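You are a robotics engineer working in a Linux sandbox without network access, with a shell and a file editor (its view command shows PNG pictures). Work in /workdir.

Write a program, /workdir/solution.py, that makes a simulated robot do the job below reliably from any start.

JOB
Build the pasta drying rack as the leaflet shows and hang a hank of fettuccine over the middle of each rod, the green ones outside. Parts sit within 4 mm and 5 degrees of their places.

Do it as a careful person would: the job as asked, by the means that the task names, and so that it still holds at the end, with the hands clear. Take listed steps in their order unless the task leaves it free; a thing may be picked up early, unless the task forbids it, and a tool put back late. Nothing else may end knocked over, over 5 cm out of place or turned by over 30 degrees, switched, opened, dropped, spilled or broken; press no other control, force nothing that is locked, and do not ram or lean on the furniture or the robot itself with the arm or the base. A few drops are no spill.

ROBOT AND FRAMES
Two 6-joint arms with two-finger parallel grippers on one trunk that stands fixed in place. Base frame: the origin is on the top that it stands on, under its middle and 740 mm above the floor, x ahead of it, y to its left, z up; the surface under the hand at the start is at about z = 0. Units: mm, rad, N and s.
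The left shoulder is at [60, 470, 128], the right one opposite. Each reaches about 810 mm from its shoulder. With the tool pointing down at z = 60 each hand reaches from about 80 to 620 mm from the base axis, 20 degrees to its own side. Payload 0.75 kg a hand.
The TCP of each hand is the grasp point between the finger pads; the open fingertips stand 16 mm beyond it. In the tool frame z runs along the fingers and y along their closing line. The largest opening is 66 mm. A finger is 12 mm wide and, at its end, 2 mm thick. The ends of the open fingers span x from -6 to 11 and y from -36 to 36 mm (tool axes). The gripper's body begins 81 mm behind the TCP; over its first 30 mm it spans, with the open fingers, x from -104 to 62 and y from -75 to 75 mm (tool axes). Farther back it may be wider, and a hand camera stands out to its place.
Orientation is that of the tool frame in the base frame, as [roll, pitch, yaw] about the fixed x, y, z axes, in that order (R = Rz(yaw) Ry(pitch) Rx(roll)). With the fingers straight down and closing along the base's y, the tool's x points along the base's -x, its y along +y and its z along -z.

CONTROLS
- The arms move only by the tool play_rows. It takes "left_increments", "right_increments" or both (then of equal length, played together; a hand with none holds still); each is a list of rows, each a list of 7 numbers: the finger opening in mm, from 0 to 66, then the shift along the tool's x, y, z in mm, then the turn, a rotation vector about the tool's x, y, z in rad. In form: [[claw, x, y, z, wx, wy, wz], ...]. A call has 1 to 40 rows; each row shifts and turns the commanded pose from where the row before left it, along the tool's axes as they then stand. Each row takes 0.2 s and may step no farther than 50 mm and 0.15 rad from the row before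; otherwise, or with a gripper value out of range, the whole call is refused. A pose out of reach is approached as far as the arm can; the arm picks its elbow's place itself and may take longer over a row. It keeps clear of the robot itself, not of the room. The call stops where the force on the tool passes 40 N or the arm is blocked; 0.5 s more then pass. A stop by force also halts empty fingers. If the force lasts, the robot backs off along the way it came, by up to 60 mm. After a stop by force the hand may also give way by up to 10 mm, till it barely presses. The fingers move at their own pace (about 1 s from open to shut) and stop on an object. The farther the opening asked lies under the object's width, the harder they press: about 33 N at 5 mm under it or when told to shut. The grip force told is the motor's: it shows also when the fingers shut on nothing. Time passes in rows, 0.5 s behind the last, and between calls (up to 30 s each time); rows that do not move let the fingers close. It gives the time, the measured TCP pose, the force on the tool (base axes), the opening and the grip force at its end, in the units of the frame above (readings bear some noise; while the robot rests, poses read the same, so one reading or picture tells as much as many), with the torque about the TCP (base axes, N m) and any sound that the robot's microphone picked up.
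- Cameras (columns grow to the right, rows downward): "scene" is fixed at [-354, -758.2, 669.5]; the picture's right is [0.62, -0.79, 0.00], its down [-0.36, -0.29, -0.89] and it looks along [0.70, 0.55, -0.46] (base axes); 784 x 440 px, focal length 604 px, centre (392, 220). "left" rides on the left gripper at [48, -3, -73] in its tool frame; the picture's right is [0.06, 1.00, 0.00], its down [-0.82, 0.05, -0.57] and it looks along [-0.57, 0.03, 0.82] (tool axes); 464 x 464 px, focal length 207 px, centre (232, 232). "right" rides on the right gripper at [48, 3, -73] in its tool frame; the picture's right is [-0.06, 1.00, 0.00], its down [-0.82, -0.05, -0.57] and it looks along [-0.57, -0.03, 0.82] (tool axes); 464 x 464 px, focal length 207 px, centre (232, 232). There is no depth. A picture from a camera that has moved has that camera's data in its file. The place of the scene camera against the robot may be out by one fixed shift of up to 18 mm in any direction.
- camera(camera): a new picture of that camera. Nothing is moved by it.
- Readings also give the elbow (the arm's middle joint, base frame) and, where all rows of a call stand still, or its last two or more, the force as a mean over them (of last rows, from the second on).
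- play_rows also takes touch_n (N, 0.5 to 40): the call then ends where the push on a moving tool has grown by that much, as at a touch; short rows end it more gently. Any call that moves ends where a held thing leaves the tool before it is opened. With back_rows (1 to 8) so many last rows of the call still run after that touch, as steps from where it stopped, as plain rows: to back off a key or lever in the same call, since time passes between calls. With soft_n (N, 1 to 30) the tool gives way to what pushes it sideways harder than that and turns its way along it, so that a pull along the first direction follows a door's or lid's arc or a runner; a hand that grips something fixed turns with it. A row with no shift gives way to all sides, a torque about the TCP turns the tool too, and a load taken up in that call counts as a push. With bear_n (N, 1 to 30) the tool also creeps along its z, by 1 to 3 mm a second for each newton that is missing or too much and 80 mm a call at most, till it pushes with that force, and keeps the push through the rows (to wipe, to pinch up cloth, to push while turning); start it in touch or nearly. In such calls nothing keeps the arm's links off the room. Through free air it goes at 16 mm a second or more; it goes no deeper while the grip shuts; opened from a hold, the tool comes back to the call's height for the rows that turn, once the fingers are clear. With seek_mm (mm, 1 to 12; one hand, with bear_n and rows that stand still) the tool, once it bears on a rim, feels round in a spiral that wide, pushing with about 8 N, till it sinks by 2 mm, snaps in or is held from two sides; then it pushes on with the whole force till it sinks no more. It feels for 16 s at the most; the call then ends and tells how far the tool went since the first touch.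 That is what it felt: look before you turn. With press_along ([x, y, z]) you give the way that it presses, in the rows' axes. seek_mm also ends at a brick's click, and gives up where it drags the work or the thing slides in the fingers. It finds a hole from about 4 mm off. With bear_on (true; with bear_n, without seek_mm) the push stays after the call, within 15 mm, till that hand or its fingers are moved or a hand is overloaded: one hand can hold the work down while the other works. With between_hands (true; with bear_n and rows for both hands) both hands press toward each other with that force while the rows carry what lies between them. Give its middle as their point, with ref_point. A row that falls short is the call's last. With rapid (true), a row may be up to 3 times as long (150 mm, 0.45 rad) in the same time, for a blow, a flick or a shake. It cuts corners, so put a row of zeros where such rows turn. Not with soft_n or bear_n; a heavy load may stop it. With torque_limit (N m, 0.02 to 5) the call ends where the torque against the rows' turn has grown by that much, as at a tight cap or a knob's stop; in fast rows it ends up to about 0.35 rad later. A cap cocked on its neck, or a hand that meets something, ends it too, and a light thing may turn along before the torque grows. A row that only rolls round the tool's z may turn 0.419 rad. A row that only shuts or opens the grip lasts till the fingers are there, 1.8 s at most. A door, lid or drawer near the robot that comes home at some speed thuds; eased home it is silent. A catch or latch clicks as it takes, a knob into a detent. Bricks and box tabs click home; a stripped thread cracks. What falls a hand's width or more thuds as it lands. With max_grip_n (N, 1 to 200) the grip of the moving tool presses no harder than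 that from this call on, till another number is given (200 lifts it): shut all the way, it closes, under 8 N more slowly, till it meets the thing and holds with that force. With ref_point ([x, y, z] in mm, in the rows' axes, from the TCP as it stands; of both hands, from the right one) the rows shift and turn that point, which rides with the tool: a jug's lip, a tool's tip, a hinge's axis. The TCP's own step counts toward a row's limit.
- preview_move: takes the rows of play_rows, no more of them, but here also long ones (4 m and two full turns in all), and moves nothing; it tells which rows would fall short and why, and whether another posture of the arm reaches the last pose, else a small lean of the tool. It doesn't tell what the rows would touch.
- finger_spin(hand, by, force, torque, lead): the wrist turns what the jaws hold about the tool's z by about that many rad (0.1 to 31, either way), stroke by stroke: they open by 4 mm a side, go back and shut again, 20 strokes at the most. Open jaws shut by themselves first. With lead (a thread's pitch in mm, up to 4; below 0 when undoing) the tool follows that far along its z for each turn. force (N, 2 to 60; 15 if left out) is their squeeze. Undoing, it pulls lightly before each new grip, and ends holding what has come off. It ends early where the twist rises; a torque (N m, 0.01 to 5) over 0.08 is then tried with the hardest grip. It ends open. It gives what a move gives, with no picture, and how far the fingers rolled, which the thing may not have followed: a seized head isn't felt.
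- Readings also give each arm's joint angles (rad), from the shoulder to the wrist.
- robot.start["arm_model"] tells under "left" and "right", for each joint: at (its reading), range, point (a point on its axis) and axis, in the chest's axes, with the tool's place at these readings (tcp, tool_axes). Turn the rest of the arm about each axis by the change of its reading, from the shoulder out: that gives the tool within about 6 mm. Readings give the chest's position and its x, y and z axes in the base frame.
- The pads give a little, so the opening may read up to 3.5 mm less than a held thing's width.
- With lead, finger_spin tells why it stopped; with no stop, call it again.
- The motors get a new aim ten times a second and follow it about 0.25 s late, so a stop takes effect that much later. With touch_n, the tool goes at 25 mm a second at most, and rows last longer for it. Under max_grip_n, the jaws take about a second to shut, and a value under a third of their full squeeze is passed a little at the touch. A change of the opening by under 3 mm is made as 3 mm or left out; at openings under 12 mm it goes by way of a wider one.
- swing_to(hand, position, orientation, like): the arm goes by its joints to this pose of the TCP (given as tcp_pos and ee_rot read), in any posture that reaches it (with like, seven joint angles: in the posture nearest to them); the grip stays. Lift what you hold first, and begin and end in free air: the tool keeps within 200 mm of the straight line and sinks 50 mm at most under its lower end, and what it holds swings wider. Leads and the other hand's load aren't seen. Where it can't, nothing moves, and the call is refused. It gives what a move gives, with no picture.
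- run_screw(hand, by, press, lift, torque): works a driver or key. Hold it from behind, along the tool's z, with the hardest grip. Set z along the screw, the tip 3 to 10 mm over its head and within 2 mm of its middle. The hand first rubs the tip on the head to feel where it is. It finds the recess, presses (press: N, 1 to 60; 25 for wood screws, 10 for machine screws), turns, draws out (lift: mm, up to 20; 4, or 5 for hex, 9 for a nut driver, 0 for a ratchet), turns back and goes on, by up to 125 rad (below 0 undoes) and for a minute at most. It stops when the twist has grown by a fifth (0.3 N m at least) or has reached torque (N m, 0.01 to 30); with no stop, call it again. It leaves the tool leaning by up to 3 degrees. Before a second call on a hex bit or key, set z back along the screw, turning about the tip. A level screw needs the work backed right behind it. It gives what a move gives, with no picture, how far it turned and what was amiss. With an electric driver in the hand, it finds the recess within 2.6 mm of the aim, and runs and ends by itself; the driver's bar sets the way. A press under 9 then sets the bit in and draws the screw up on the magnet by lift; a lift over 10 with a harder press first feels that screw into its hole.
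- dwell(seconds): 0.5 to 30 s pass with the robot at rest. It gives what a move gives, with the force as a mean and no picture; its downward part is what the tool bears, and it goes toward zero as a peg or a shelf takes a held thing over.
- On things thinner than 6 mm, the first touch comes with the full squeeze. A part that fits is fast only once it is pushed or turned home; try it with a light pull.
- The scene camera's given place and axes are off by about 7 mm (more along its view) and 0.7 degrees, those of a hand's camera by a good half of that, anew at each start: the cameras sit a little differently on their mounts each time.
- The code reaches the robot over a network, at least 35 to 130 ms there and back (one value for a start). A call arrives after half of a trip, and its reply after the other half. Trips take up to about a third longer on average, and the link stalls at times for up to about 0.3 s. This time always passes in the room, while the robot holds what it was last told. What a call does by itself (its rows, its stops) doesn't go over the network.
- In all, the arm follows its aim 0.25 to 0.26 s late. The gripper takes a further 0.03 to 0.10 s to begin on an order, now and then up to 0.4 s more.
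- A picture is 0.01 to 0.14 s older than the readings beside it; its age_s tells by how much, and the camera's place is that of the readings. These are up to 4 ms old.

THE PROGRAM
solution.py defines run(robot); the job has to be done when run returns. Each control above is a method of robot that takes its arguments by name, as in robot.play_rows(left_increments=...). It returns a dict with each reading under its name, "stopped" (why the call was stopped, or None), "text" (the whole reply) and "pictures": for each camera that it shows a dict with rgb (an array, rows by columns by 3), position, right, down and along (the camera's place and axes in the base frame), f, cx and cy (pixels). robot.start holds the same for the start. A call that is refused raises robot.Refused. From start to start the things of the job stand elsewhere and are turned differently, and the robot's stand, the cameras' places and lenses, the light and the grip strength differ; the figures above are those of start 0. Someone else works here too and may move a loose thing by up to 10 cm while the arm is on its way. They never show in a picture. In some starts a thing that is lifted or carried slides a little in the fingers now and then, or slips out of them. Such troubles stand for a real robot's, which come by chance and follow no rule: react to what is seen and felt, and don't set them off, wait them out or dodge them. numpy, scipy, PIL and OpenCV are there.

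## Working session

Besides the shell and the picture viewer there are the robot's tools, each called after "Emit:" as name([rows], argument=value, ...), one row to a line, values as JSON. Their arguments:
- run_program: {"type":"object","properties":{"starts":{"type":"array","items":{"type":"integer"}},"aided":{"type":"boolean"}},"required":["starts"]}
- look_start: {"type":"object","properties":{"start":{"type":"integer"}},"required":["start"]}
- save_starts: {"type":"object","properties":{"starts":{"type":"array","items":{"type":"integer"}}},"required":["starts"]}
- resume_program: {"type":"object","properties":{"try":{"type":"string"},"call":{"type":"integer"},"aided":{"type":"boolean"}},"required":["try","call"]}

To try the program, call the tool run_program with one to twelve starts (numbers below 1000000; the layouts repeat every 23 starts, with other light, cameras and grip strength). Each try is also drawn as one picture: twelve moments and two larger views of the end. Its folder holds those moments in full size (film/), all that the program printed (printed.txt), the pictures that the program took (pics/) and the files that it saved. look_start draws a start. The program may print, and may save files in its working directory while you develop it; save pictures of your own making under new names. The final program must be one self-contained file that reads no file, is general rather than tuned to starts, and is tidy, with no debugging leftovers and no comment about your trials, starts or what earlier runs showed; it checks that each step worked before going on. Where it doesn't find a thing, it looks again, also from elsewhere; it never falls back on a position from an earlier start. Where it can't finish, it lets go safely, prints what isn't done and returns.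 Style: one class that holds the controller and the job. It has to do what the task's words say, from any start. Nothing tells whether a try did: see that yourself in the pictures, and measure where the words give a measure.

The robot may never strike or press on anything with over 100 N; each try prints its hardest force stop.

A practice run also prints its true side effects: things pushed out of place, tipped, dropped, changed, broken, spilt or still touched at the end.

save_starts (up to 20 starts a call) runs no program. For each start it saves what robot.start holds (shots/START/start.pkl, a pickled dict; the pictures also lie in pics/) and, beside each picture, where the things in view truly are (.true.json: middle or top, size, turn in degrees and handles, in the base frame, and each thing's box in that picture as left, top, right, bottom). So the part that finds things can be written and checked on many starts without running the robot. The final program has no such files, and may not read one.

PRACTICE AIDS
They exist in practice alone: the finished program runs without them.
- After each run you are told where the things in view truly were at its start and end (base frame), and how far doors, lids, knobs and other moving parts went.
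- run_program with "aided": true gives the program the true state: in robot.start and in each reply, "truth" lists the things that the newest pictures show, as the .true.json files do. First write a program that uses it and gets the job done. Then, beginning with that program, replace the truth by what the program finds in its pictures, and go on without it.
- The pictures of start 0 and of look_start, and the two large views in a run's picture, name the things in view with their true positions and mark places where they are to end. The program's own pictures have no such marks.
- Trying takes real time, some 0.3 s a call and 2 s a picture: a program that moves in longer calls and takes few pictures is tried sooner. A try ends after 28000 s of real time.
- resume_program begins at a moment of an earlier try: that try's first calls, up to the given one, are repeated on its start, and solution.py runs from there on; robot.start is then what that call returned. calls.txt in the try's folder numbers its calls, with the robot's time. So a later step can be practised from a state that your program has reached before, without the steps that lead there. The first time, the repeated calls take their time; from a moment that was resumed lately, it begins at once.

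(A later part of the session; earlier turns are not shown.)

```bash
cd /workdir && cat src/f_plan.py; cat dev.py; cat ed.py; cat final.sh; cat solution_dev.py
```

```text
    # ------------------------------------------------------------ planning

    def lay_out_seats(self):
        """The leaflet's steps, each a list of seats: the places of its parts on the base."""
        def seat(kind, at, *supports):
            return Record(kind=kind, home=shift(at), supports=supports, part=None, redone=0)

        ground = Record(part=self.base)
        posts = [seat("post", (x, 0, 89), ground) for x in (-POST_X, POST_X)]
        bars = [seat("bar", (post.home[0, 3], 0, 170.5), post) for post in posts]
        rods = [seat("rod", (0, y, 177), *bars) for y in NOTCH_Y]
        self.steps = [posts, bars, rods] + [[seat(kind, (0, rod.home[1, 3], 131), rod) for rod in pair]
                                            for kind, pair in (("yellow hank", rods[1:3]), ("green hank", rods[::3]))]

    def seats(self):
        return [seat for step in self.steps for seat in step]

    def seat_pose(self, seat):
        """Where the part of a seat belongs, given where the parts under it are."""
        home = self.base.pose @ seat.home
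        if seat.kind == "post" or any(support.part is None for support in seat.supports):
            return home
        under = [self.where(support.part) for support in seat.supports]
        if seat.kind == "bar":
            return pose(home[:3, :3], apply(under[0], 81.5 * Z))
        if seat.kind == "rod":
            a, b = (apply(T, np.array([0, seat.home[1, 3], 6.7])) for T in under)
            T = level_pose((a + b) / 2, b - a)
        else:
            T = level_pose(under[0][:3, 3], under[0][:3, 0]) @ shift(-HANK_ARCH * Z)
        return T @ shift(X * apply(inverse(T), home[:3, 3])[0] / 2)

    def choices(self, kind, makeshifts=False):
        return [(hand, grip) for hand in self.hands for grip in GRASPS[kind] if makeshifts or not grip.makeshift]

    @staticmethod
    def stance(hand, grip, T, raised, solids, cost=0.0, **more):
        """A way to hold a part at pose T: the postures there, backed off and raised. None if out of reach."""
        tool, postures = T @ grip.tool, []
        for U in (tool, tool @ shift(-BACK_OFF * Z), raised @ grip.tool):
            postures.append(solve(hand.shoulder, U))
            if postures[-1] is None or np.abs(postures[-1] - postures[0]).max() > 0.9:
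                return None
        return Record(hand=hand, grip=grip, pose=T, postures=postures, solids=solids, crowding=None,
                      cost=cost + grip.cost / 2 + 2 * max(map(strain, postures)), **more)

    def crowding(self, stance):
        """A cost for how near a stance comes to other things."""
        if stance.crowding is None:
            there, back, up = stance.postures
            opened, shut = (self.clearance_test(stance.hand, width, stance.solids, alone=True)
                            for width in (stance.grip.opening, stance.grip.width))
            gap = opened(there)
            if gap > stance.grip.least:
                gap = min(gap, opened(0.6 * there + 0.4 * back), opened(back) - 3, shut((there + up) / 2), shut(up) - 3)
            stance.crowding = 4 * max(1 - gap / 12, 0) ** 2 if gap > stance.grip.least else np.inf
        return stance.crowding

    def picks(self, parts, makeshifts=False):
        found = []
        for part in parts:
            T, solids = self.where(part), self.solids(but=[part])
            for hand, grip in self.choices(part.kind, makeshifts):
                cost = part.failures + 3 * sum(hand is h and grip is g for h, g in part.bad_grips)
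                found.append(self.stance(hand, grip, T, shift(part.lift * Z) @ T, solids, cost, part=part))
        return list(filter(None, found))

    def places(self, choices, seat, solids):
        goal, fit, found = self.seat_pose(seat), FITS[seat.kind], []
        for twin, swing in product(twins(seat.kind), fit.swings):
            raised, cost = over(seat.kind, goal, fit.rise, swing) @ twin, np.abs(swing) @ [1.5, 12]
            ends = {drop: over(seat.kind, goal, drop, swing) @ twin for drop in {grip.drop for _, grip in choices}}
            found += [self.stance(hand, grip, ends[grip.drop], raised, solids, cost, seat=seat, twin=twin, swing=swing)
                      for hand, grip in choices if not grip.makeshift]
        return list(filter(None, found))

    def cheapest(self, picks, places):
        """The cheapest pair of a pick and a place that have the same hand and grip, or None."""
        by_choice, best = {}, None
        for place in places:
            by_choice.setdefault((place.hand.name, id(place.grip)), []).append(place)
        pairs = [Record(pick=pick, place=place,
                        cost=pick.cost + place.cost + 0.3 * (1 - place.pose[2, :3] @ pick.pose[2, :3]))
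                 for pick in picks for place in by_choice.get((pick.hand.name, id(pick.grip)), ())]
        for pair in sorted(pairs, key=lambda pair: pair.cost):
            if best and pair.cost >= best.cost:
                break
            for end in (pair.pick, pair.place):
                pair.cost += self.crowding(end) if np.isfinite(pair.cost) else 0
            if pair.cost < (best.cost if best else np.inf):
                best = pair
        return best

    def free_spots(self, kind, solids):
        """Random poses in which a part would rest clear of all else, on the table, the base or a tray."""
        balls = part_balls(MODELS[kind])
        rests = [(turn @ twin[:3, :3], height) for turn, height in OUTLINES[kind].rests
                 for twin in twins(kind) if not tilt_of(twin)]
        for _ in range(2500):
            turn, height = rests[self.random.integers(len(rests))]
            yaw, x, y = self.random.uniform((0, 130, -520), (2 * np.pi, 500, 420))
            T = pose(rot_z(yaw) @ turn, (x, y, height))
            ground = self.ground_at(T)
            T[2, 3] += (24 if ground is self.base else 4) if ground else 0
            there = moved(shift(7 * Z) @ T, balls)
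            if gap_to_solids(there, solids) > 5 and gap_between(there, TRUNK_BALLS) > 30:
                if not ground or self.lie_over(ground, there[:, :3]):
                    yield T

    def usable(self, stances):
        """The cheapest few stances of each sort that have room."""
        sorts = {}
        for s in sorted(stances, key=lambda s: s.cost):
            alike = sorts.setdefault((s.hand.name, s.grip.width, s.grip.depth), [])
            if len(alike) < 12 and np.isfinite(self.crowding(s)):
                alike.append(s)
        return sum(sorts.values(), [])

    def stances_at(self, T, rise, like, solids):
        """Stances at a stop, in the hands and grips of the stances `like`."""
        found = [self.stance(hand, grip, T, shift(rise * Z) @ T, solids, seat=None) for hand, grip in choices_of(like)]
        return list(filter(None, found))

    def detour(self, picks, seat, solids):
        """The first leg of a way to a seat on which the part is set down and taken anew, or None."""
        picks, places = self.usable(picks), self.usable(self.places(self.choices(seat.kind), seat, solids))
        others = [other for other in self.seats() if other.kind == seat.kind and not other.part and other is not seat]
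        stops = [(self.seat_pose(other), other) for other in others]
        stops += [(T, None) for T in self.free_spots(seat.kind, solids)]
        found = []
        for T, other in stops if picks and places else ():
            there = self.places(choices_of(picks), other, solids) if other else self.stances_at(T, LIFT, picks, solids)
            first, rise = self.cheapest(picks, there), FITS[seat.kind].rise if other else LIFT
            second = first and self.cheapest(self.stances_at(T, rise, places, solids), places)
            if second:
                first.cost += second.cost + 2 * (other is None and T[2, 3] > 50)
                found.append(first)
                if len(found) == 12:
                    break
        return min(found, key=lambda pair: pair.cost, default=None)

    def any_stop(self, picks, kind, solids):
        """A way to take a part to some free spot, or None."""
        picks = self.usable(picks)
        plans = (self.cheapest(picks, self.stances_at(T, LIFT, picks, solids)) for T in self.free_spots(kind, solids))
        return min(islice(filter(None, plans), 12), key=lambda pair: pair.cost, default=None)

    def candidates(self, kind):
        """The loose parts of a kind, and the solids that stay. A part that lies on the base goes first,
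        and then one that has strayed from its tray, before the growing rack gets in its way."""
        loose = [part for part in self.parts if part.kind == kind and not (part.seat or part.lost)]
        strays = [part for part in loose
                  if part.ground is self.base or (not part.ground and self.usable(self.picks([part], makeshifts=True)))]
        loose = sorted(strays, key=lambda part: not part.ground)[:1] or loose
        if not loose:
            for part in self.parts:
                if part.kind == kind:
                    part.searches %= 4
            raise Trouble(f"there is no {kind} left to take")
        return loose, self.solids(but=loose if len(loose) == 1 else ())

    def choose_seat(self, seats):
        """Of a step's open seats, the one that would get hardest to fill after the others,
        or else the one that keeps the rack best in balance."""
        if len(seats) == 1:
            return seats[0]
        kind = seats[0].kind
        parts, solids = self.candidates(kind)
        picks = [self.picks([part]) for part in parts]
        moment = sum(seat.home[1, 3] for seat in self.seats() if seat.part)

        def costs(seat, more):
            places = self.places(self.choices(kind), seat, solids + more)
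            return [plan.cost if (plan := self.cheapest(stances, places)) else 30 for stances in picks]

        def urgency(seat):
            others = [(MODELS[kind].boxes, self.seat_pose(other)) for other in seats if other is not seat]
            now = min(costs(seat, []))
            return np.mean(costs(seat, others)) - now + 30 * (now == 30) - abs(moment + seat.home[1, 3]) / 40

        return max(seats, key=urgency)

    def viewpoint(self, hand, targets, busy, beside):
        """A posture from which the hand's camera sees the target points, clear of the `busy`
        balls, and if it can at right angles to the direction `beside`."""
        middle, options, solids = np.mean(targets, axis=0), [], self.solids()
        for azimuth in np.arange(0, 360, 20) * DEG:
            aligned = abs(unit(beside[:2]) @ [np.cos(azimuth), np.sin(azimuth)])
            for lean, roll, reach in product((30, 45, 60, 75), range(4), (90, 130, 190, 270)):
                R = rot_z(azimuth) @ rot_y((180 - lean) * DEG) @ rot_z(roll * np.pi / 2)
                T = pose(R, middle) @ shift((-0.1 * reach, 0, -reach))
                q = solve(hand.shoulder, T)
                if q is not None:
                    cost = strain(q) + reach / 90 + abs(lean - 55) / 60 + 1.2 * aligned ** 2
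                    options.append((cost + 0.15 * norm(q - hand.reading), q, T))
        gap = self.clearance_test(hand, 66, solids, alone=True)
        for _, q, T in sorted(options, key=lambda option: option[0])[:400]:
            eye = (T @ hand.mount)[:3, 3]
            sight = np.vstack([beads(eye, target + 0.15 * (eye - target), 3) for target in targets])
            if (gap_between(self.swept_balls(hand, [q]), busy) > 30 and gap_between(sight, busy) > 3 and gap(q) > 25
                    and gap_to_solids(sight, solids) > 0):
                return q
        return None
"development harness: logging, truth, overlays"
import sys,pickle,time,copy,os
sys.path.insert(0,'/workdir')
from rack import *
import rack
np.set_printoptions(precision=2,suppress=True,linewidth=200)
KIND={'drying rack base':'base','rack post':'post','notched arm':'bar','drying rod':'rod','egg fettuccine hank':'yellow hank','spinach fettuccine hank':'green hank','pasta tray':'pasta tray','rod tray':'rod tray'}
class Tap:
    def __init__(s,robot): s.r=robot;s.start=robot.start;s.n=0;s.log=[];s.last=robot.start;s.Refused=robot.Refused;s.t=0
    def __getattr__(s,name):
        f=getattr(s.r,name)
        def call(**k):
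            r=f(**k);s.n+=1;s.last=r;s.t=r.get('time',s.t)
            s.log.append((s.n,name,k,{a:b for a,b in r.items() if a not in('pictures',)}))
            if r.get('stopped') or 'sound' in r['text'] or 'thud' in r['text']: print('  !!',s.n,name,r.get('stopped'),[l for l in r['text'].split('\n') if 'sound' in l or 'thud' in l])
            return r
        return call
def overlay(b,view,hand,rgb,z=2):
    im=cv2.resize((255*(rgb/255.)**.8).astype(np.uint8),None,fx=z,fy=z,interpolation=cv2.INTER_CUBIC)
    for part,fit in view.fits:
        if fit is None: continue
        M=inverse(view.eye.pose)@b.where(part);U=(project(view,apply(M,fit.points))+.5)*z-.5
        for u,a in zip(U,fit.agree): cv2.circle(im,(int(round(u[0]*16)),int(round(u[1]*16))),14,(0,255,255) if a>.5 else (255,0,0),-1,cv2.LINE_AA,4)
        cv2.putText(im,'%.2f'%fit.quality,tuple(U.mean(0).astype(int).tolist()),0,.5,(255,255,255),1)
    return im
def snapshot(b):
    memo={id(m):k for k,m in MODELS.items()};memo[id(b.robot)]=0
    return copy.deepcopy({k:v for k,v in vars(b).items() if k not in('robot','snaps','verbose','logf','survey','todo')},memo)
def restore(b,s):
    for p in s["parts"]: vars(p).setdefault("checked",False)
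    for h in s["hands"]:
        if h.grip: vars(h.grip).setdefault("makeshift",False)
    vars(b).update(copy.deepcopy(s))
    for p in b.parts: p.shape=MODELS[p.kind]
def describe(s):
    U=s.pose@s.grip.tool
    return f"{s.hand.name[0]} w{s.grip.width}{'M'*s.grip.makeshift} l{np.degrees(np.arccos(-U[2,2])):.0f}{'f' if U[2,0]>.01 else ''} c{s.cost:.1f}+{s.crowding:.1f} at {s.pose[:3,3].round()}"
def ypr(T): return '(%.0f,%.0f,%.0f y%.0f t%.0f)'%(*T[:3,3],np.degrees(np.arctan2(T[1,0],T[0,0])),np.degrees(tilt_of(T)))
class Dev(RackBuilder):
    def __init__(s,robot): s.logf=open('log.txt','w',1);super().__init__(Tap(robot))
    def say(s,*a): print(s.robot.n,*a,file=s.logf)
    def look(s,hand,*a,**k):
        snap=snapshot(s);v=super().look(hand,*a,**k);n=s.robot.n
        os.makedirs('ov',exist_ok=True);cv2.imwrite(f'ov/{n:03d}.jpg',overlay(s,v,hand,s.robot.last['pictures'][hand.name]['rgb'])[...,::-1],[1,88])
        pickle.dump((hand.name,snap,snapshot(s)),open(f'ov/{n:03d}.pkl','wb'))
        s.say(f'  look {hand.name[0]}',' '.join(f"{p.kind[:2]}{'*' if p.holder else ''}{int(f.quality*100)}/{f.count}" for p,f in v.fits if f and f.count>=12))
        s.note_truth();return v
    def note_truth(s):
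        seen=s.robot.__dict__.setdefault('seen',[])
        for t in s.robot.last.get('truth',[]):
            c=np.array(t['centre'],float)
            if not any(n==t['name'] and norm(c-d)<(1.3 if n in('leaflet','pasta tray','rod tray') else 2.5) for n,d in seen):
                if not any(h.load and KIND.get(t['name'])==h.load.kind and norm(s.where(h.load)[:3,3]-c)<9 for h in s.hands) and s.steps:
                    s.say('     truth',t['name'],t['centre'],t.get('yaw'),t.get('tilt'))
                seen.append((t['name'],c))
    def judge(s):
        T={}
        for c in('scene','left','right'):
            for t in s.robot.camera(camera=c).get('truth',[]): T[t['name'],tuple(t['centre'])]=t
        base=[t for t in T.values() if t['name']=='drying rack base']
        if not base: return
        B=pose(rot_z(base[0]['yaw']*DEG),base[0]['centre']);out=[]
        homes={'post':[(95,0,89)],'bar':[(95,0,170)],'rod':[(0,30,177),(0,80,177)],'yellow hank':[(0,30,131)],'green hank':[(0,80,131)]}
        for t in sorted(T.values(),key=lambda t:t['name']):
            k=KIND.get(t['name'])
            if k in homes:
                p=np.abs(apply(inverse(B),np.array(t['centre'],float)));a=(t['yaw']-base[0]['yaw']+45)%90-45
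                out.append('%s%.0f/%d/%d'%(k[:2],min(norm(p-h) for h in homes[k]),abs(a),t['tilt']*(k!='rod')))
        print('JUDGE',*out);s.say('JUDGE',*out)
    def carry(s,hand,T,*a,**k):
        m=super().carry(hand,T,*a,**k);D=inverse(s.seat_pose(s.target))@s.where(hand.load);tips=FITS[hand.load.kind].tips
        s.say('  at',*(apply(D,tips)-tips).round(1),'miss',m.mean(0).round(1),'F',np.round(s.robot.last[hand.name+'_ft_force']));return m
    def adjust(s,seat): s.say('ADJUST',(twist_between(s.seat_pose(seat),s.where(seat.part))*[1,1,1,57,57,57]).round(1));print(s.robot.n,'adjust',seat.kind);super().adjust(seat)
    def pick(s,st):
        s.say('PICK',st.part.kind,describe(st),'t',s.robot.t,'cpu %.0f'%time.process_time());super().pick(st)
        s.say('held',st.hand.width,(twist_between(inverse(st.grip.tool),st.part.pose)*[1,1,1,57,57,57]).round(1))
    def insert(s,st): s.say('INSERT' if st.seat is s.target else 'STAGE-IN-SEAT',describe(st),'swing',(st.swing/DEG).round());super().insert(st)
    def leave_seated(s,h,seat,w):
        part=h.load;super().leave_seated(h,seat,w)
        s.say('END',(twist_between(s.seat_pose(seat),s.where(part))*[1,1,1,57,57,57]).round(1),ypr(s.where(part)))
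    def set_down(s,st): s.say('SETDOWN',describe(st),ypr(st.pose));print(s.robot.n,'setdown',st.hand.load.kind);super().set_down(st)
    def find(s,p): s.say('FIND',p.kind,ypr(s.where(p)));print(s.robot.n,'find',p.kind);super().find(p);s.say('found',ypr(s.where(p)))
    def inspect(s,h,seats):
        r=super().inspect(h,seats)
        s.say('INSPECT',*[(twist_between(s.seat_pose(t),s.where(t.part))*[1,1,1,57,57,57]).round(1) if t.part else 'redo' for t in seats])
        if any(t.part is None for t in seats): print(s.robot.n,'redo')
        return r
    def recognise(s,p,views,reach,*a):
        r=super().recognise(p,views,reach,*a);f=LAST[0];s.say('  recognise',p.kind,reach,r,'%.2f/%.2f'%(f.merit,f.quality),ypr(f.pose));return r
    def survey(s,*a):
        super().survey(*a)
        s.say('SURVEY',*[p.kind[:2]+ypr(s.where(p))+'L'*p.lost for p in s.parts])
    def attempt(s,action,*a):
        def f(*a):
            try: return action(*a)
            except Trouble as e: s.say('TROUBLE',e);print(s.robot.n,end=' ');raise
        return super().attempt(f,*a)
    def save(s): pickle.dump((s.robot.log,{}),open('dev.pkl','wb'));s.say('DONE t',s.robot.t,'cpu %.0f'%time.process_time())
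    @classmethod
    def resume(c,robot,run,call):
        s=c.__new__(c);s.robot=Tap(robot);s.robot.n=call;s.logf=open('log.txt','w',1)
        restore(s,pickle.load(open(f'/workdir/runs/{run}/ov/{call:03d}.pkl','rb'))[2]);s.survey=lambda *a:None
        return s
LAST=[None]
def _keep(f):
    def g(*a,**k): LAST[0]=f(*a,**k);return LAST[0]
    return g
rack.search=_keep(rack.search)
_st=rack.search_tray
def _st2(*a):
    f=_st(*a);print('  tray',f.kind,'%.2f %.2f'%(f.merit,f.kit),ypr(f.pose),file=open('log2.txt','a'));return f
rack.search_tray=_st2
def guarded(b,job):
    import traceback
    try: job(b)
    except Exception: traceback.print_exc(file=sys.stdout)
    b.save()
def full(b): b.run();b.judge()
def down(az,lean,p): return pose(rot_z(az*DEG)@rot_y((180-lean)*DEG),p)
def extra(r): return ' | '.join(l for l in r['text'].split('\n') if not l.startswith(('time','left_','right_','chest','left j','right j')))
def pics(run):
    "call number -> picture dict"
    import glob,json
    from PIL import Image
    log,snaps=pickle.load(open(f'/workdir/runs/{run}/dev.pkl','rb'))
    fs=[f for f in sorted(glob.glob(f'/workdir/runs/{run}/pics/*.png'),key=lambda f:int(f.split('/')[-1].split('_')[0])) if '/000_' not in f]
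    ns=[n for n,name,k,r in log if name=='camera'][-len(fs):]
    class P(dict):
        def __missing__(s,n):
            f=fs[ns.index(n)];return dict(json.load(open(f[:-3]+'json')),rgb=np.array(Image.open(f).convert('RGB')))
    return P(),log,snaps
class Faulty(Dev):
    "lets go of chosen parts on purpose, to practise the recovery"
    plans=[]
    def __init__(s,robot):
        super().__init__(robot);n=os.path.getsize('/workdir/counter');open('/workdir/counter','a').write('x')
        s.todo=list(s.plans[n%len(s.plans)]);print('plan',s.todo)
    def fault(s,when,hand):
        f=(when,hand.load.kind)
        if f in s.todo:
            s.todo.remove(f);s.say('FAULT',f);print(s.robot.n,'FAULT',f);hand.claw=hand.grip.width+5
            s.robot.play_rows(**{hand.name+'_increments':[[float(hand.claw),0,0,0,0,0,0]]});s.set_fingers(hand,0.0)
    def tumble(s,hand):
        kind=hand.load.kind;f=next((f for f in s.todo if f[0] in('tumble','rack') and f[1]==kind),None)
        if not f: return
        rng=np.random.default_rng();gap=s.clearance_now(hand);T=s.where(hand.load)
        for _ in range(3000):
            a=rng.choice([-1,1])*rng.uniform(65,180 if kind=='bar' else 100)*DEG*(kind!='rod')
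            at=(T[:3,3]+rng.normal(size=3)*50 if f[0]=='tumble' else s.base.pose[:3,3]+rng.normal(size=3)*90)*[1,1,0]+Z*rng.uniform(40,110 if f[0]=='tumble' else 260)
            U=pose(rot_z(rng.normal())@T[:3,:3]@(rot_y(a) if kind=='bar' else rot_x(a)),at)
            q=solve(hand.shoulder,U@inverse(hand.load.pose))
            if q is not None and at[0]>200 and gap(q)>12 and s.travel(hand,q): break
        s.say('TUMBLE',round(a/DEG),ypr(U));s.fault(f[0],hand)
    def pick(s,st): super().pick(st);s.tumble(st.hand);s.fault('lift',st.hand)
    def bring(s,place): super().bring(place);s.fault('over',place.hand)
    def hover(s,place,*a): super().hover(place,*a);s.fault('hover',place.hand)
    def ease_home(s,place,*a): s.fault('in',place.hand);return super().ease_home(place,*a)
    def inspect(s,h,seats):
        if len(seats)>4:
            for i,seat in enumerate(s.steps[2]):
                if ('adjust',i) in s.todo: s.todo.remove(('adjust',i));s.adjust(seat);return True
        return super().inspect(h,seats)
class Dropper(Dev):
    "lets parts fall here and there, and saves views with the truth"
    def truth_of(s,part):
        T=[np.array(t['centre'],float) for c in('scene',) for t in s.robot.camera(camera=c).get('truth',[]) if KIND.get(t['name'])==part.kind]+s.seen_truth(part)
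        others=[s.where(p)[:3,3] for p in s.parts if p.kind==part.kind and p is not part]
        return max(T,key=lambda c:min(norm(c-o) for o in others),default=None)
    def seen_truth(s,part): return [np.array(t['centre'],float) for n,name,k,r in s.robot.log[-8:] for t in r.get('truth',[]) if KIND.get(t['name'])==part.kind]
    def drop(s,kind,rng):
        s.target=seat=next(t for step in s.steps for t in step if t.kind==kind)
        parts=[p for p in s.parts if p.kind==kind and not p.lost and not hasattr(p,'fell')]
        plan=s.cheapest(s.picks(parts),s.places(s.choices(kind),seat,s.solids(but=parts)))
        if not plan: return
        s.pick(plan.pick);hand=plan.pick.hand;part=hand.load;part.fell=True
        if rng.random()<.6:
            gap=s.clearance_now(hand)
            for _ in range(30):
                d=(s.base.pose[:3,3]-s.where(part)[:3,3])*[1,1,0]*rng.uniform(.1,1.1)+np.r_[rng.normal(size=2)*30,rng.uniform(0,60)]
                q=solve(hand.shoulder,shift(d)@s.tool(hand))
                if q is not None and gap(q)>15: s.go(hand,q);break
        s.say('DROP',kind,ypr(s.where(part)));s.set_fingers(hand,hand.grip.opening);s.recover();s.robot.dwell(seconds=1.)
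        for _ in range(2):
            if part.lost: s.attempt(s.find,part)
            c=s.truth_of(part);s.say('TRUTH',kind,c);ok=c is not None and not part.lost and norm(s.where(part)[:3,3]-c)<25
            print(s.robot.n,kind,'OK' if ok else 'MISS',ypr(s.where(part)),c)
        if not ok and c is not None: s.reset(part,shift(c),np.eye(6));part.searches=0;s.attempt(s.find,part)
    def run(s):
        rng=np.random.default_rng()
        s.survey(2)
        for kind in rng.permutation(['post','post','rod','rod','bar','yellow hank','green hank']):
            if s.attempt(s.drop,str(kind),rng) is None:
                s.attempt(s.recover)
                for h in s.hands:
                    if h.load: s.attempt(s.put_aside,h)
def sub(f,a,b):
    f=f if '/' in f or f.endswith('.py') else next(iter(__import__('glob').glob(f'src/{f}_*.py')))
    s=open(f).read();assert s.count(a)==1,(f,s.count(a),a);open(f,'w').write(s.replace(a,b))
def between(f,a,e,b):
    "replaces from the start of a to the start of e"
    f=f if '/' in f or f.endswith('.py') else next(iter(__import__('glob').glob(f'src/{f}_*.py')))
    s=open(f).read();i=s.index(a);j=s.index(e,i+1) if e else len(s);open(f,'w').write(s[:i]+b+s[j:])
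cd /workdir && sh build.sh && { cat rack.py; printf '\n\ndef run(robot):\n    RackBuilder(robot).run()\n'; } > solution.py && python3 -c "import solution"
import sys;sys.path.insert(0,'/workdir')
from dev import *
def run(robot): guarded(Dev(robot),full)
```

```bash
cd /workdir && cat lb3.py; cat lb.py; grep -n "fence\|WALLS" src/*.py; grep -n "leaflet" src/*.py; grep -n -i "leaflet" runs/037_start236/log.txt | head -20
```

```text
from rb import *
C=pickle.load(open(sys.argv[2] if len(sys.argv)>2 else 'lb.pkl','rb'))
for c in C[int(sys.argv[1])::2]:
    V=views([0]*7+[c[4]]);F=[search_leaflet(V,c[3],c[2][:3,3]+250*X,130,np.random.default_rng(s)) for s in range(2)]
    t=c[1] if c[1] is not None else F[0].pose[:3,3]+17*X
    print(c[0][-3:],*['%.0f,%.0f,%.0f:%.2f'%(*(f.pose[:2,3]+[17,0]-t[:2]),np.degrees(np.arctan2(f.pose[1,0],f.pose[0,0]))+90,f.merit) for f in F],end=' | ',flush=True)
"leaflet search benchmark: build the cases"
from vw import *
import glob,re,json
out=[]
for f in sorted(glob.glob('runs/03[0-7]_*/log.txt')):
    run=f[5:-8];looks=[]
    for l in open(f):
        w=l.split()
        if w[1]=='look': looks.append(int(w[0]))
        if 'recognise leaflet' in l: break
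    else: continue
    try: b,V=views_of(run,looks[-3:])
    except Exception as e: print(run,e);continue
    s=int(run.split('start')[1])%23
    T=[t for g in glob.glob(f'shots/{s}/pics/*.true.json') for v in json.load(open(g)).values() if isinstance(v,list) for t in v if isinstance(t,dict) and t['name']=='leaflet']
    tray=[p for p in b.parts if p.kind=='pasta tray'][0]
    known=[(o.shape.boxes,b.where(o)) for o in b.parts if not o.lost]
    out.append((run,np.array(T[0]['centre']) if T else None,tray.pose,known,[(dict(rgb=v.rgb,f=v.f,cx=v.centre[0]+.5,cy=v.centre[1]+.5),v.eye.pose,np.minimum(v.depth,6e4).astype(np.float16)) for v in V]))
pickle.dump(out,open('lb.pkl','wb'));print(len(out),sum(c[1] is None for c in out))
print(sorted({(int(c[0].split('start')[1])%23,*(c[1]-c[2][:3,3]).round(-1)[:2].tolist()) for c in out if c[1] is not None}))
src/a_geom.py:232:def fence(x, y, height):
src/a_geom.py:237:WALLS = [fence((700, 900), (-900, 900), 900), fence((-900, 900), (635, 900), 900)]
src/d_core.py:53:        self.floor, self.fences = 200.0, WALLS + [fence((520, 900), (-900, 900), 330)]
src/d_core.py:327:        return self.fences + [(part.shape.boxes, self.where(part)) for part in self.parts
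src/e_find.py:167:        fences, places = list(WALLS), []
src/e_find.py:171:            fences.append(fence((150, 900), tray.pose[1, 3] + np.sign(hand.shoulder[1]) * np.array([280, 900]), 70))
src/e_find.py:179:                    fences += self.fences
src/e_find.py:182:        self.floor, self.fences = 0.0, fences
src/a_geom.py:222:          "leaflet": model([box((-210, 210), (-0.5, 0.5), (-153, 153))])}
src/a_geom.py:224:                "pasta tray": (1.5, 0.012), "leaflet": (4.0, 0.03)}
src/b_arm.py:199:    turns = [rot_z(a * DEG) for a in range(0, 360, {"post": 90, "pasta tray": 90, "leaflet": 360}.get(kind, 180))]
src/c_xsearch.py:38:    "leaflet": outline("white", (210, 0.5, 153), [(rot_x(-30 * DEG), 133)]),
src/c_xsearch.py:320:def search_leaflet(views, solids, near, reach, random):
src/c_xsearch.py:321:    """The best pose for the leaflet, which faces the robot. Lines in its print pass for edges,
src/c_xsearch.py:323:    sights = [clues(view, "leaflet", solids) for view in views]
src/c_xsearch.py:324:    poses = resting_poses("leaflet", OUTLINES["leaflet"].rests[0], near, reach + 100, [], random)
src/c_xsearch.py:325:    best = climb("leaflet", sights, poses[poses[:, 0, 1] > 0.7], Z, random)[0]
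src/c_xsearch.py:326:    fit = refine("leaflet", sights, best, solids)
src/c_xsearch.py:327:    fit.merit = fit.quality * outline_score("leaflet", sights, fit.pose[None], 0)[0] / 1.5
src/e_find.py:163:        """Finds the trays with their parts, the leaflet and the base."""
src/e_find.py:173:                leaflet = self.add_level_part("leaflet", pose(rot_z(-np.pi / 2), places[-1] + 250 * X))
src/e_find.py:174:                if self.recognise(leaflet, views, 200):
src/e_find.py:175:                    self.loosen(leaflet, spread(leaflet.pose, 20, 0, 0, 3))
src/e_find.py:176:                    self.sight(hand, leaflet, leaflet.pose, views[-1])
src/e_find.py:178:                    leaflet.searches = np.inf
src/f_plan.py:5:        """The leaflet's steps, each a list of seats: the places of its parts on the base."""
src/g_job.py:304:            part.lost = part.lost or (part.doubts > 2 and not part.holder and part.kind != "leaflet")
26:22   recognise leaflet 200 True 1.20/0.80 (789,-393,127 y57 t32)
271:336      truth leaflet [644.0, -340.0, 133.0] -89.0 0
274:338      truth leaflet [655.0, -339.0, 135.0] -89.0 2
278:344      truth leaflet [652.0, -339.0, 133.0] -89.0 0
288:354      truth leaflet [661.0, -339.0, 137.0] -90.0 3
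290:356      truth leaflet [664.0, -339.0, 138.0] -90.0 4
294:361      truth leaflet [656.0, -339.0, 134.0] -90.0 1
296:363      truth leaflet [660.0, -339.0, 136.0] -90.0 3
304:375      truth leaflet [655.0, -339.0, 133.0] -90.0 0
310:383      truth leaflet [658.0, -339.0, 135.0] -90.0 2
338:426      truth leaflet [657.0, -338.0, 135.0] -90.0 2
344:434      truth leaflet [659.0, -338.0, 136.0] -90.0 2
```

```bash
cd /workdir && cat src/a_geom.py | sed -n 1,252p
```

```text
"""Builds the pasta drying rack and hangs the fettuccine on it.

The hand cameras do all the measuring: edge models of the parts are fitted to each
picture, and one Kalman filter holds the parts' poses together with the errors of the
arms and of the camera mounts. Units are mm and rad; poses are 4 x 4 matrices, and small
motions are twists (shift, turn).
"""
from itertools import islice, product, takewhile
from types import SimpleNamespace as Record

import cv2
import numpy as np
from scipy.spatial.transform import Rotation

X, Y, Z = np.eye(3)
DEG = np.pi / 180
norm = np.linalg.norm


# ---------------------------------------------------------------- rigid motions

def rot_x(a):
    c, s = np.cos(a), np.sin(a)
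    return np.array([[1, 0, 0], [0, c, -s], [0, s, c]])


def rot_y(a):
    c, s = np.cos(a), np.sin(a)
    return np.array([[c, 0, s], [0, 1, 0], [-s, 0, c]])


def rot_z(a):
    c, s = np.cos(a), np.sin(a)
    return np.array([[c, -s, 0], [s, c, 0], [0, 0, 1]])


def pose(R=np.eye(3), p=(0, 0, 0)):
    T = np.eye(4)
    T[:3, :3], T[:3, 3] = R, p
    return T


def shift(p):
    return pose(p=p)


def inverse(T):
    return pose(T[:3, :3].T, -T[:3, :3].T @ T[:3, 3])


def apply(T, points):
    return points @ T[:3, :3].T + T[:3, 3]


def motion(twist):
    return pose(Rotation.from_rotvec(twist[3:]).as_matrix(), twist[:3])


def twist_between(A, B):
    D = inverse(A) @ B
    return np.r_[D[:3, 3], Rotation.from_matrix(D[:3, :3]).as_rotvec()]


def adjoint(T):
    R = T[:3, :3]
    return np.block([[R, np.cross(T[:3, 3], R.T).T], [np.zeros((3, 3)), R]])


def unit(v):
    return v / np.maximum(norm(v, axis=-1, keepdims=True), 1e-9)


def level_pose(p, along):
    """The pose at p whose x runs along the given way and whose y is level."""
    x = unit(along)
    y = unit(np.cross(Z, x))
    return pose(np.c_[x, y, np.cross(x, y)], p)


def tilt_of(T):
    return np.arccos(np.clip(T[2, 2], -1, 1))


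def spread(T, level, height, tilt, yaw):
    """Covariance, in the axes of pose T, of deviations given in the base's axes."""
    R = np.kron(np.eye(2), T[:3, :3])
    return R.T @ np.diag(np.square([level, level, height, tilt * DEG, tilt * DEG, yaw * DEG])) @ R


# ---------------------------------------------------------------- part models

def box(x, y, z):
    return np.sort(np.array([x, y, z], float), axis=1).T


def creases(boxes):
    """The edges of a union of axis-parallel boxes."""
    grid = [np.unique(boxes[:, :, a]) for a in range(3)]
    cells = np.stack(np.meshgrid(*[(g[1:] + g[:-1]) / 2 for g in grid], indexing="ij"), -1)[..., None, :]
    full = np.pad(((cells > boxes[:, 0]) & (cells < boxes[:, 1])).all(-1).any(-1), 1).astype(int)
    edges = []
    for a in range(3):
        b, c = (a + 1) % 3, (a + 2) % 3
        f = full.transpose(a, b, c)
        crease = (f[:, 1:, 1:] + f[:, 1:, :-1] + f[:, :-1, 1:] + f[:, :-1, :-1]) % 2
        change = np.diff(crease, axis=0)
        for j, k in zip(*np.nonzero(crease.any(0))):
            for ends in zip(np.flatnonzero(change[:, j, k] > 0), np.flatnonzero(change[:, j, k] < 0)):
                edge = np.zeros((2, 3))
                edge[:, a], edge[:, b], edge[:, c] = grid[a][list(ends)], grid[b][j], grid[c][k]
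                edges.append(edge)
    return np.array(edges)


def prism(profile, x0, x1, caps=(-X, X), smooth=True):
    """Edges of a (y, z) profile drawn out along x, as (ends, face normals, smooth)."""
    step = np.diff(profile, axis=0)
    normals = unit(np.c_[np.zeros(len(step)), step[:, 1], -step[:, 0]])
    edges = []
    for i, normal in enumerate(normals):
        if i or np.allclose(profile[0], profile[-1]):
            edges.append(([[x0, *profile[i]], [x1, *profile[i]]], [normals[i - 1], normal], smooth))
        for x, face in zip((x0, x1), caps):
            edges.append(([[x, *profile[i]], [x, *profile[i + 1]]], [normal, face], False))
    return edges


def circle(radius, start=0.0, end=360.0, sides=16):
    angles = np.linspace(start, end, sides + 1) * DEG
    return radius * np.c_[np.cos(angles), np.sin(angles)]


def model(boxes, edges=None, convex=True):
    """A shape: boxes that fill it, and the edges that a camera may see of it."""
    boxes = np.array(boxes)
    if edges is None:
        edges, convex = [(edge, [Z, -Z], False) for edge in creases(boxes)], False
    ends, normals, smooth = (np.array(column) for column in zip(*edges))
    return Record(boxes=boxes, ends=ends.astype(float), normals=normals, smooth=smooth, convex=convex,
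                  radius=norm(np.abs(boxes).max((0, 1))), girth=np.median(np.ptp(boxes, axis=(0, 1))))


POST_X = 95.0
NOTCH_Y = (-80.0, -30.0, 30.0, 80.0)
HANK_ARCH = 46.0
BOARD = np.array([box((-125, 125), (-75, 75), (-12, 12))])


def base_model(hole=11.3):
    z = (-12, 12)
    boxes = [box((-POST_X + hole, POST_X - hole), (-75, 75), z), box((-125, 125), (-75, 75), (-12, -8))]
    for s in (1, -1):
        boxes += [box((-125, 125), (s * hole, s * 75), z), box((s * (POST_X + hole), s * 125), (-75, 75), z)]
    return model(boxes)


def square(half, z):
    """The rim of a square hole in a level face."""
    return [([(out + along) * half + Z * z, (out - along) * half + Z * z], [Z * np.sign(z)] * 2, False)
            for out, along in ((X, Y), (-X, Y), (Y, X), (-Y, X))]


def post_model(tenon=6.9, shoulder=69.0, half=10.95):
    return model([box((-half, half), (-half, half), (-97, shoulder)), box((-tenon, tenon), (-tenon, tenon), (60, 97))])


def bar_model(hole=7.35, notch=6.35, depth=11.9, lip=2.1, flare=2.0, inner=30.1, outer=80.3,
              side=11.9, low=-12.6, end=98.0):
    floor, top = 13 - depth, []
    boxes = [box((-side, side), (s * hole, s * end), (low, floor)) for s in (1, -1)]
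    boxes += [box((s * hole, s * side), (-hole, hole), (low, 13)) for s in (1, -1)]
    for y in (outer, inner, -inner, -outer):
        wall = np.array([(notch + flare, 13), (notch, 13 - lip), (notch, floor)])
        top += [*(wall + [y, 0]), *(wall[::-1] * [-1, 1] + [y, 0])]
    for s in (1, -1):
        for inset, z in ((notch, 13 - lip), (notch + flare, 13)):
            spans = (hole, inner - inset), (inner + inset, outer - inset), (outer + inset, end)
            boxes += [box((-side, side), (s * y0, s * y1), (floor, z)) for y0, y1 in spans]
    profile = np.array([(end, low), (end, 13), *top, (-end, 13), (-end, low), (end, low)])
    edges = prism(profile, -side, side, smooth=False) + square(hole, 13) + square(hole, low)
    return model(boxes, edges, convex=False)


def rod_model(shaft=6.0, neck=111.0, knob=9.0, end=118.8):
    edges = prism(circle(shaft, sides=32), -neck, neck, caps=())
    boxes = [box((-neck, neck), (-6, 6), (-6, 6))]
    for s in (1, -1):
        edges += prism(circle(knob, sides=12), s * neck, s * end, caps=(0 * X, s * X))
        boxes.append(box((s * neck, s * 121), (-9, 9), (-9, 9)))
    return model(boxes, edges)


def hank_model(bend=9.1, half=24.7):
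    leg = np.array([(13.0, -49), (9.6, 17)])
    profile = np.vstack([leg, circle(bend, 4, 176, 6) + [0, 55 - bend], leg[::-1] * [-1, 1]])
    boxes = [box((-25, 25), (-w, w), z) for w, z in ((10, (10, 55)), (12, (-25, 10)), (14, (-55, -25)))]
    return model(boxes, prism(profile, -half, half))


def tray_model(length, width, top, fittings, rim=9.0, foot=2.5, corner=16.0):
    """A tray is fitted by its outline alone: the rim's far sides and the foot's near ones."""
    x, y = length / 2, width / 2
    edges = []
    for out, along, reach, span in ((X, Y, x, y), (-X, Y, x, y), (Y, X, y, x), (-Y, X, y, x)):
        side = np.outer((-1, 1), along * (span - corner))
        face = unit(out * rim - Z * foot)
        edges.append((side + out * reach + Z * (rim - top / 2), [face, Z], True))
        edges.append((side + out * (reach - foot) - Z * top / 2, [face, -Z], True))
    boxes = [box((-x, x), (-y, y), (0, 4))] + fittings
    for s in (1, -1):
        boxes += [box((s * (x - 6), s * x), (-y, y), (0, rim)), box((-x, x), (s * (y - 6), s * y), (0, rim))]
    return model(np.array(boxes) - Z * top / 2, edges)


ROD_TRAY_FITTINGS = ([box((x - 5, x + 5), (-115, 54), (4, 16)) for x in (-95, 95)]
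                     + [box((x - 17, x + 17), (75, 109), (4, 22)) for x in (-20, 75)])
PASTA_TRAY_FITTINGS = [box((42, 78), (y - 9, y + 9), (4, 24)) for y in (-90, -30, 30, 90)]
MODELS = {"base": base_model(), "post": post_model(), "bar": bar_model(), "rod": rod_model(),
          "yellow hank": hank_model(), "green hank": hank_model(),
          "rod tray": tray_model(270, 250, 22, ROD_TRAY_FITTINGS),
          "pasta tray": tray_model(250, 250, 24, PASTA_TRAY_FITTINGS),
          "leaflet": model([box((-210, 210), (-0.5, 0.5), (-153, 153))])}
MODEL_ERRORS = {"yellow hank": (0.5, 0.006), "green hank": (0.5, 0.006), "rod tray": (1.5, 0.012),
                "pasta tray": (1.5, 0.012), "leaflet": (4.0, 0.03)}

# The places that a tray's fittings have for the parts, in the tray's axes.
KITS = {"rod tray": [("rod", (0, y, 11)) for y in (-95, -52, -9, 34)] + [("post", (x, 92, 90)) for x in (-20, 75)],
        "pasta tray": [("bar", (x, 0, 5)) for x in (-88, -28)] + [("green hank", (60, y, 47)) for y in (-90, 30)]
                      + [("yellow hank", (60, y, 47)) for y in (-30, 90)]}


def fence(x, y, height):
    """A solid that keeps the arms out of a part of the room."""
    return np.array([box(x, y, (-100, height))]), np.eye(4)


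WALLS = [fence((700, 900), (-900, 900), 900), fence((-900, 900), (635, 900), 900)]


def hidden(boxes, eye, points):
    """Which of the points one of the boxes hides from the eye."""
    ray = points - eye
    ray = np.where(np.abs(ray) < 1e-9, 1e-9, ray)[:, None]
    t0, t1 = (boxes[:, 0] + 0.05 - eye) / ray, (boxes[:, 1] - 0.05 - eye) / ray
    enter, leave = np.minimum(t0, t1).max(-1), np.maximum(t0, t1).min(-1)
    return ((enter < leave) & (leave > 0) & (enter < 1)).any(1)


def distance(boxes, points):
    """Signed distance of each point from the nearest of the boxes."""
    d = np.maximum(boxes[:, 0] - points[:, None], points[:, None] - boxes[:, 1])
    return (norm(np.maximum(d, 0), axis=-1) + np.minimum(d.max(-1), 0)).min(1)
```

```bash
cd /workdir && cat > lq.py <<'E'
import glob,re
for f in sorted(glob.glob('runs/03[3-7]_*/log.txt')):
    d=0;m=0;n=0;qs=[]
    for l in open(f):
        for q,c in re.findall(r' le(\d+)/(\d+)',l):
            q,c=int(q),int(c);qs.append(q)
            d=0 if q>70 else d+(q<50 and c>=25)
            if d>2: n+=1;d=0
    print(f[5:-8].replace('_start',':'),len(qs),n,sorted(qs)[len(qs)//2] if qs else None,end=' | ')
E
python3 lq.py; echo; sed -n 262,330p runs/037_start236/log.txt
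```

```text
033:145 56 0 100 | 033:146 44 0 100 | 033:147 90 0 100 | 033:148 42 0 100 | 033:149 23 0 100 | 033:150 52 0 100 | 033:151 70 0 100 | 033:152 24 0 100 | 033:153 14 0 100 | 033:154 51 0 100 | 033:155 43 0 100 | 033:156 56 0 100 | 034:157 34 0 100 | 034:158 37 0 100 | 034:159 76 0 100 | 034:160 27 0 100 | 034:161 60 0 100 | 034:162 23 0 100 | 035:200 63 0 100 | 035:201 48 0 100 | 035:202 81 0 100 | 035:203 37 0 100 | 035:204 46 0 100 | 035:205 46 0 100 | 035:206 29 0 100 | 035:207 32 0 100 | 035:208 10 0 100 | 035:209 54 0 100 | 035:210 7 0 100 | 035:211 46 0 100 | 037:216 59 0 100 | 037:234 45 0 100 | 037:236 54 17 22 | 037:239 41 0 100 | 037:241 31 0 100 | 037:243 57 0 100 | 
329   look r ba94/65 ro99/45 ro78/88 ro92/70 ro97/55 ro89/70 ba87/127 ba97/43 po92/22
329 END [ 0.5  0.1  0.6 -0.1  0.   0.1] (231,17,190 y-170 t0)
329 INSPECT [ 0.5  0.1  0.6 -0.1  0.   0.1] [-0.1 -0.2  0.2 -0.  -0.2  0.1] [-1.4  0.5  0.4 -0.4  0.1 -0.1] [ 0.7  0.3  0.2 -0.2  0.  -0.3]
332   look r ba86/42 ro92/92 ro98/69 ro95/121 ro90/61 ba89/117 ba86/116 po94/26 po95/28
334   look r ba87/65 ro88/85 ro93/79 ro92/68 ro88/67 ba86/89 ba85/90 po93/19
334 INSPECT [-0.6  0.3  0.5 -0.1  0.   0. ] [-0.6 -0.2  0.2 -0.1 -0.  -0. ] [-0.8  0.4  0.2 -0.2  0.1 -0.1] [ 1.   0.1  0.  -0.1  0.2 -0.2]
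334 PICK yellow hank r w50 l8f c2.9+0.0 at [ 483. -409.   35.] t 609.6 cpu 137
336   look r le35/41 ye51/66
336      truth egg fettuccine hank [498.0, -406.0, 18.0] -92.0 87
336      truth leaflet [644.0, -340.0, 133.0] -89.0 0
338   look r ye41/74 le11/41
338      truth egg fettuccine hank [499.0, -406.0, 12.0] -92.0 93
338      truth leaflet [655.0, -339.0, 135.0] -89.0 2
338 TROUBLE the yellow hank is not where it was
340 FIND yellow hank (483,-409,35 y-92 t68)
344   look r pa93/47 le20/90
344      truth leaflet [652.0, -339.0, 133.0] -89.0 0
346   look r pa98/44 gr78/53 ye92/51
348   look r pa82/63 gr98/40 ye90/46 le47/22
348   recognise yellow hank 130 True 1.26/0.86 (493,-411,13 y87 t94)
350   look r pa100/26 gr88/32 ye95/21 ye97/58
352   look r pa100/43 ro70/27 ro91/39 ba77/26 po82/34 gr100/15 ye84/62
352   recognise yellow hank 15 True 1.35/0.85 (492,-412,15 y-93 t93)
352 found (492,-411,15 y-93 t93)
352 PICK yellow hank r w50 l3f c4.0+0.9 at [ 492. -411.   15.] t 664.7 cpu 163
354   look r ye100/66 le18/40
354      truth leaflet [661.0, -339.0, 137.0] -90.0 3
356   look r ye99/61 le26/42
356      truth leaflet [664.0, -339.0, 138.0] -90.0 4
357 TROUBLE the right arm was stopped: stopped in row 9 (right hand): the force on the tool passed its limit at 46 N (the readings are from after the stop); the commanded pose is now the measured one
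359 PICK yellow hank r w50 l3f c7.0+1.2 at [ 492. -411.   14.] t 691.5 cpu 167
361   look r ye100/66 le7/43
361      truth leaflet [656.0, -339.0, 134.0] -90.0 1
363   look r ye100/62 le22/44
363      truth leaflet [660.0, -339.0, 136.0] -90.0 3
364 TROUBLE the right arm was stopped: stopped in row 9 (right hand): the force on the tool passed its limit at 40 N (the readings are from after the stop); the commanded pose is now the measured one
366 PICK yellow hank r w50 l3f c10.0+1.3 at [ 492. -411.   14.] t 705.5 cpu 171
368   look r ye100/64 le19/43
370   look r ye100/64 le29/45
371 TROUBLE the right arm was stopped: stopped in row 9 (right hand): the force on the tool passed its limit at 40 N (the readings are from after the stop); the commanded pose is now the measured one
373 PICK yellow hank r w50 l3f c13.0+1.4 at [ 492. -411.   14.] t 719.2 cpu 174
375   look r ye100/67 le14/44
375      truth leaflet [655.0, -339.0, 133.0] -90.0 0
377   look r ye100/62 le23/44
378 TROUBLE the right arm was stopped: stopped in row 9 (right hand): the force on the tool passed its limit at 40 N (the readings are from after the stop); the commanded pose is now the measured one
379 PICK yellow hank r w50 l3f c16.0+1.4 at [ 492. -411.   14.] t 730.5 cpu 178
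381   look r ye100/61 le14/43
383   look r ye100/65 le24/45
383      truth leaflet [658.0, -339.0, 135.0] -90.0 2
384 TROUBLE the right arm was stopped: stopped in row 9 (right hand): the force on the tool passed its limit at 40 N (the readings are from after the stop); the commanded pose is now the measured one
385 PICK yellow hank r w50 l3f c19.0+1.5 at [ 492. -411.   14.] t 741.8 cpu 181
387   look r ye100/65 le18/44
389   look r ye100/62 le25/45
391 TROUBLE the right arm was stopped: stopped in row 10 (right hand): the force on the tool passed its limit at 40 N (the readings are from after the stop); the commanded pose is now the measured one
392 PICK yellow hank r w50 l3f c22.0+1.5 at [ 492. -411.   13.] t 755.9 cpu 185
394   look r ye100/65 le12/44
396   look r ye100/62 le30/45
397 TROUBLE the right arm was stopped: stopped in row 9 (right hand): the force on the tool passed its limit at 40 N (the readings are from after the stop); the commanded pose is now the measured one
398 PICK yellow hank r w50 l3f c25.0+1.5 at [ 493. -411.   13.] t 767.5 cpu 189
400   look r ye100/65 le16/44
402   look r ye100/60 le29/44
404 TROUBLE the right arm was stopped: stopped in row 10 (right hand): the force on the tool passed its limit at 40 N (the readings are from after the stop); the commanded pose is now the measured one
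405 PICK yellow hank r w50 l3f c28.0+1.6 at [ 493. -411.   13.] t 781.8 cpu 192
407   look r ye100/64 le11/44
409   look r ye100/64 le22/45
410 TROUBLE the right arm was stopped: stopped in row 9 (right hand): the force on the tool passed its limit at 40 N (the readings are from after the stop); the commanded pose is now the measured one
411 PICK yellow hank r w50 l3f c31.0+1.6 at [ 493. -411.   13.] t 793.0 cpu 196
413   look r ye100/63 le15/43
415   look r ye100/64 le30/44
```

```bash
cd /workdir && grep -h "was stopped" runs/*/log.txt | sed 's/^[0-9]* //; s/[0-9]\+/N/g; s/left\|right/H/g' | sort | uniq -c | sort -rn | head -20; grep -c "was stopped" runs/0[2-3]*/log.txt | grep -v ":0"
```

```text
     26 TROUBLE the H arm was stopped: stopped in row N (H hand): the force on the tool passed its limit at N N (the readings are from after the stop); the commanded pose is now the measured one
      8 TROUBLE the H arm was stopped: stopped in row N (H hand): the held thing H the tool; the commanded pose is now the measured one
      4 TROUBLE the H arm was stopped: out of reach
      1 TROUBLE the H arm was stopped: stopped in row N (H hand): the arm was blocked (upper arm on something outside); the commanded pose is now the measured one
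runs/026_start37/log.txt:1
runs/027_start41/log.txt:1
runs/029_start112/log.txt:1
runs/030_start116/log.txt:1
runs/030_start118/log.txt:2
runs/030_start120/log.txt:1
runs/032_start130/log.txt:1
runs/032_start132/log.txt:1
runs/032_start138/log.txt:1
runs/032_start144/log.txt:1
runs/033_start154/log.txt:1
runs/033_start156/log.txt:1
runs/034_start161/log.txt:1
runs/037_start236/log.txt:24
runs/037_start241/log.txt:1
```

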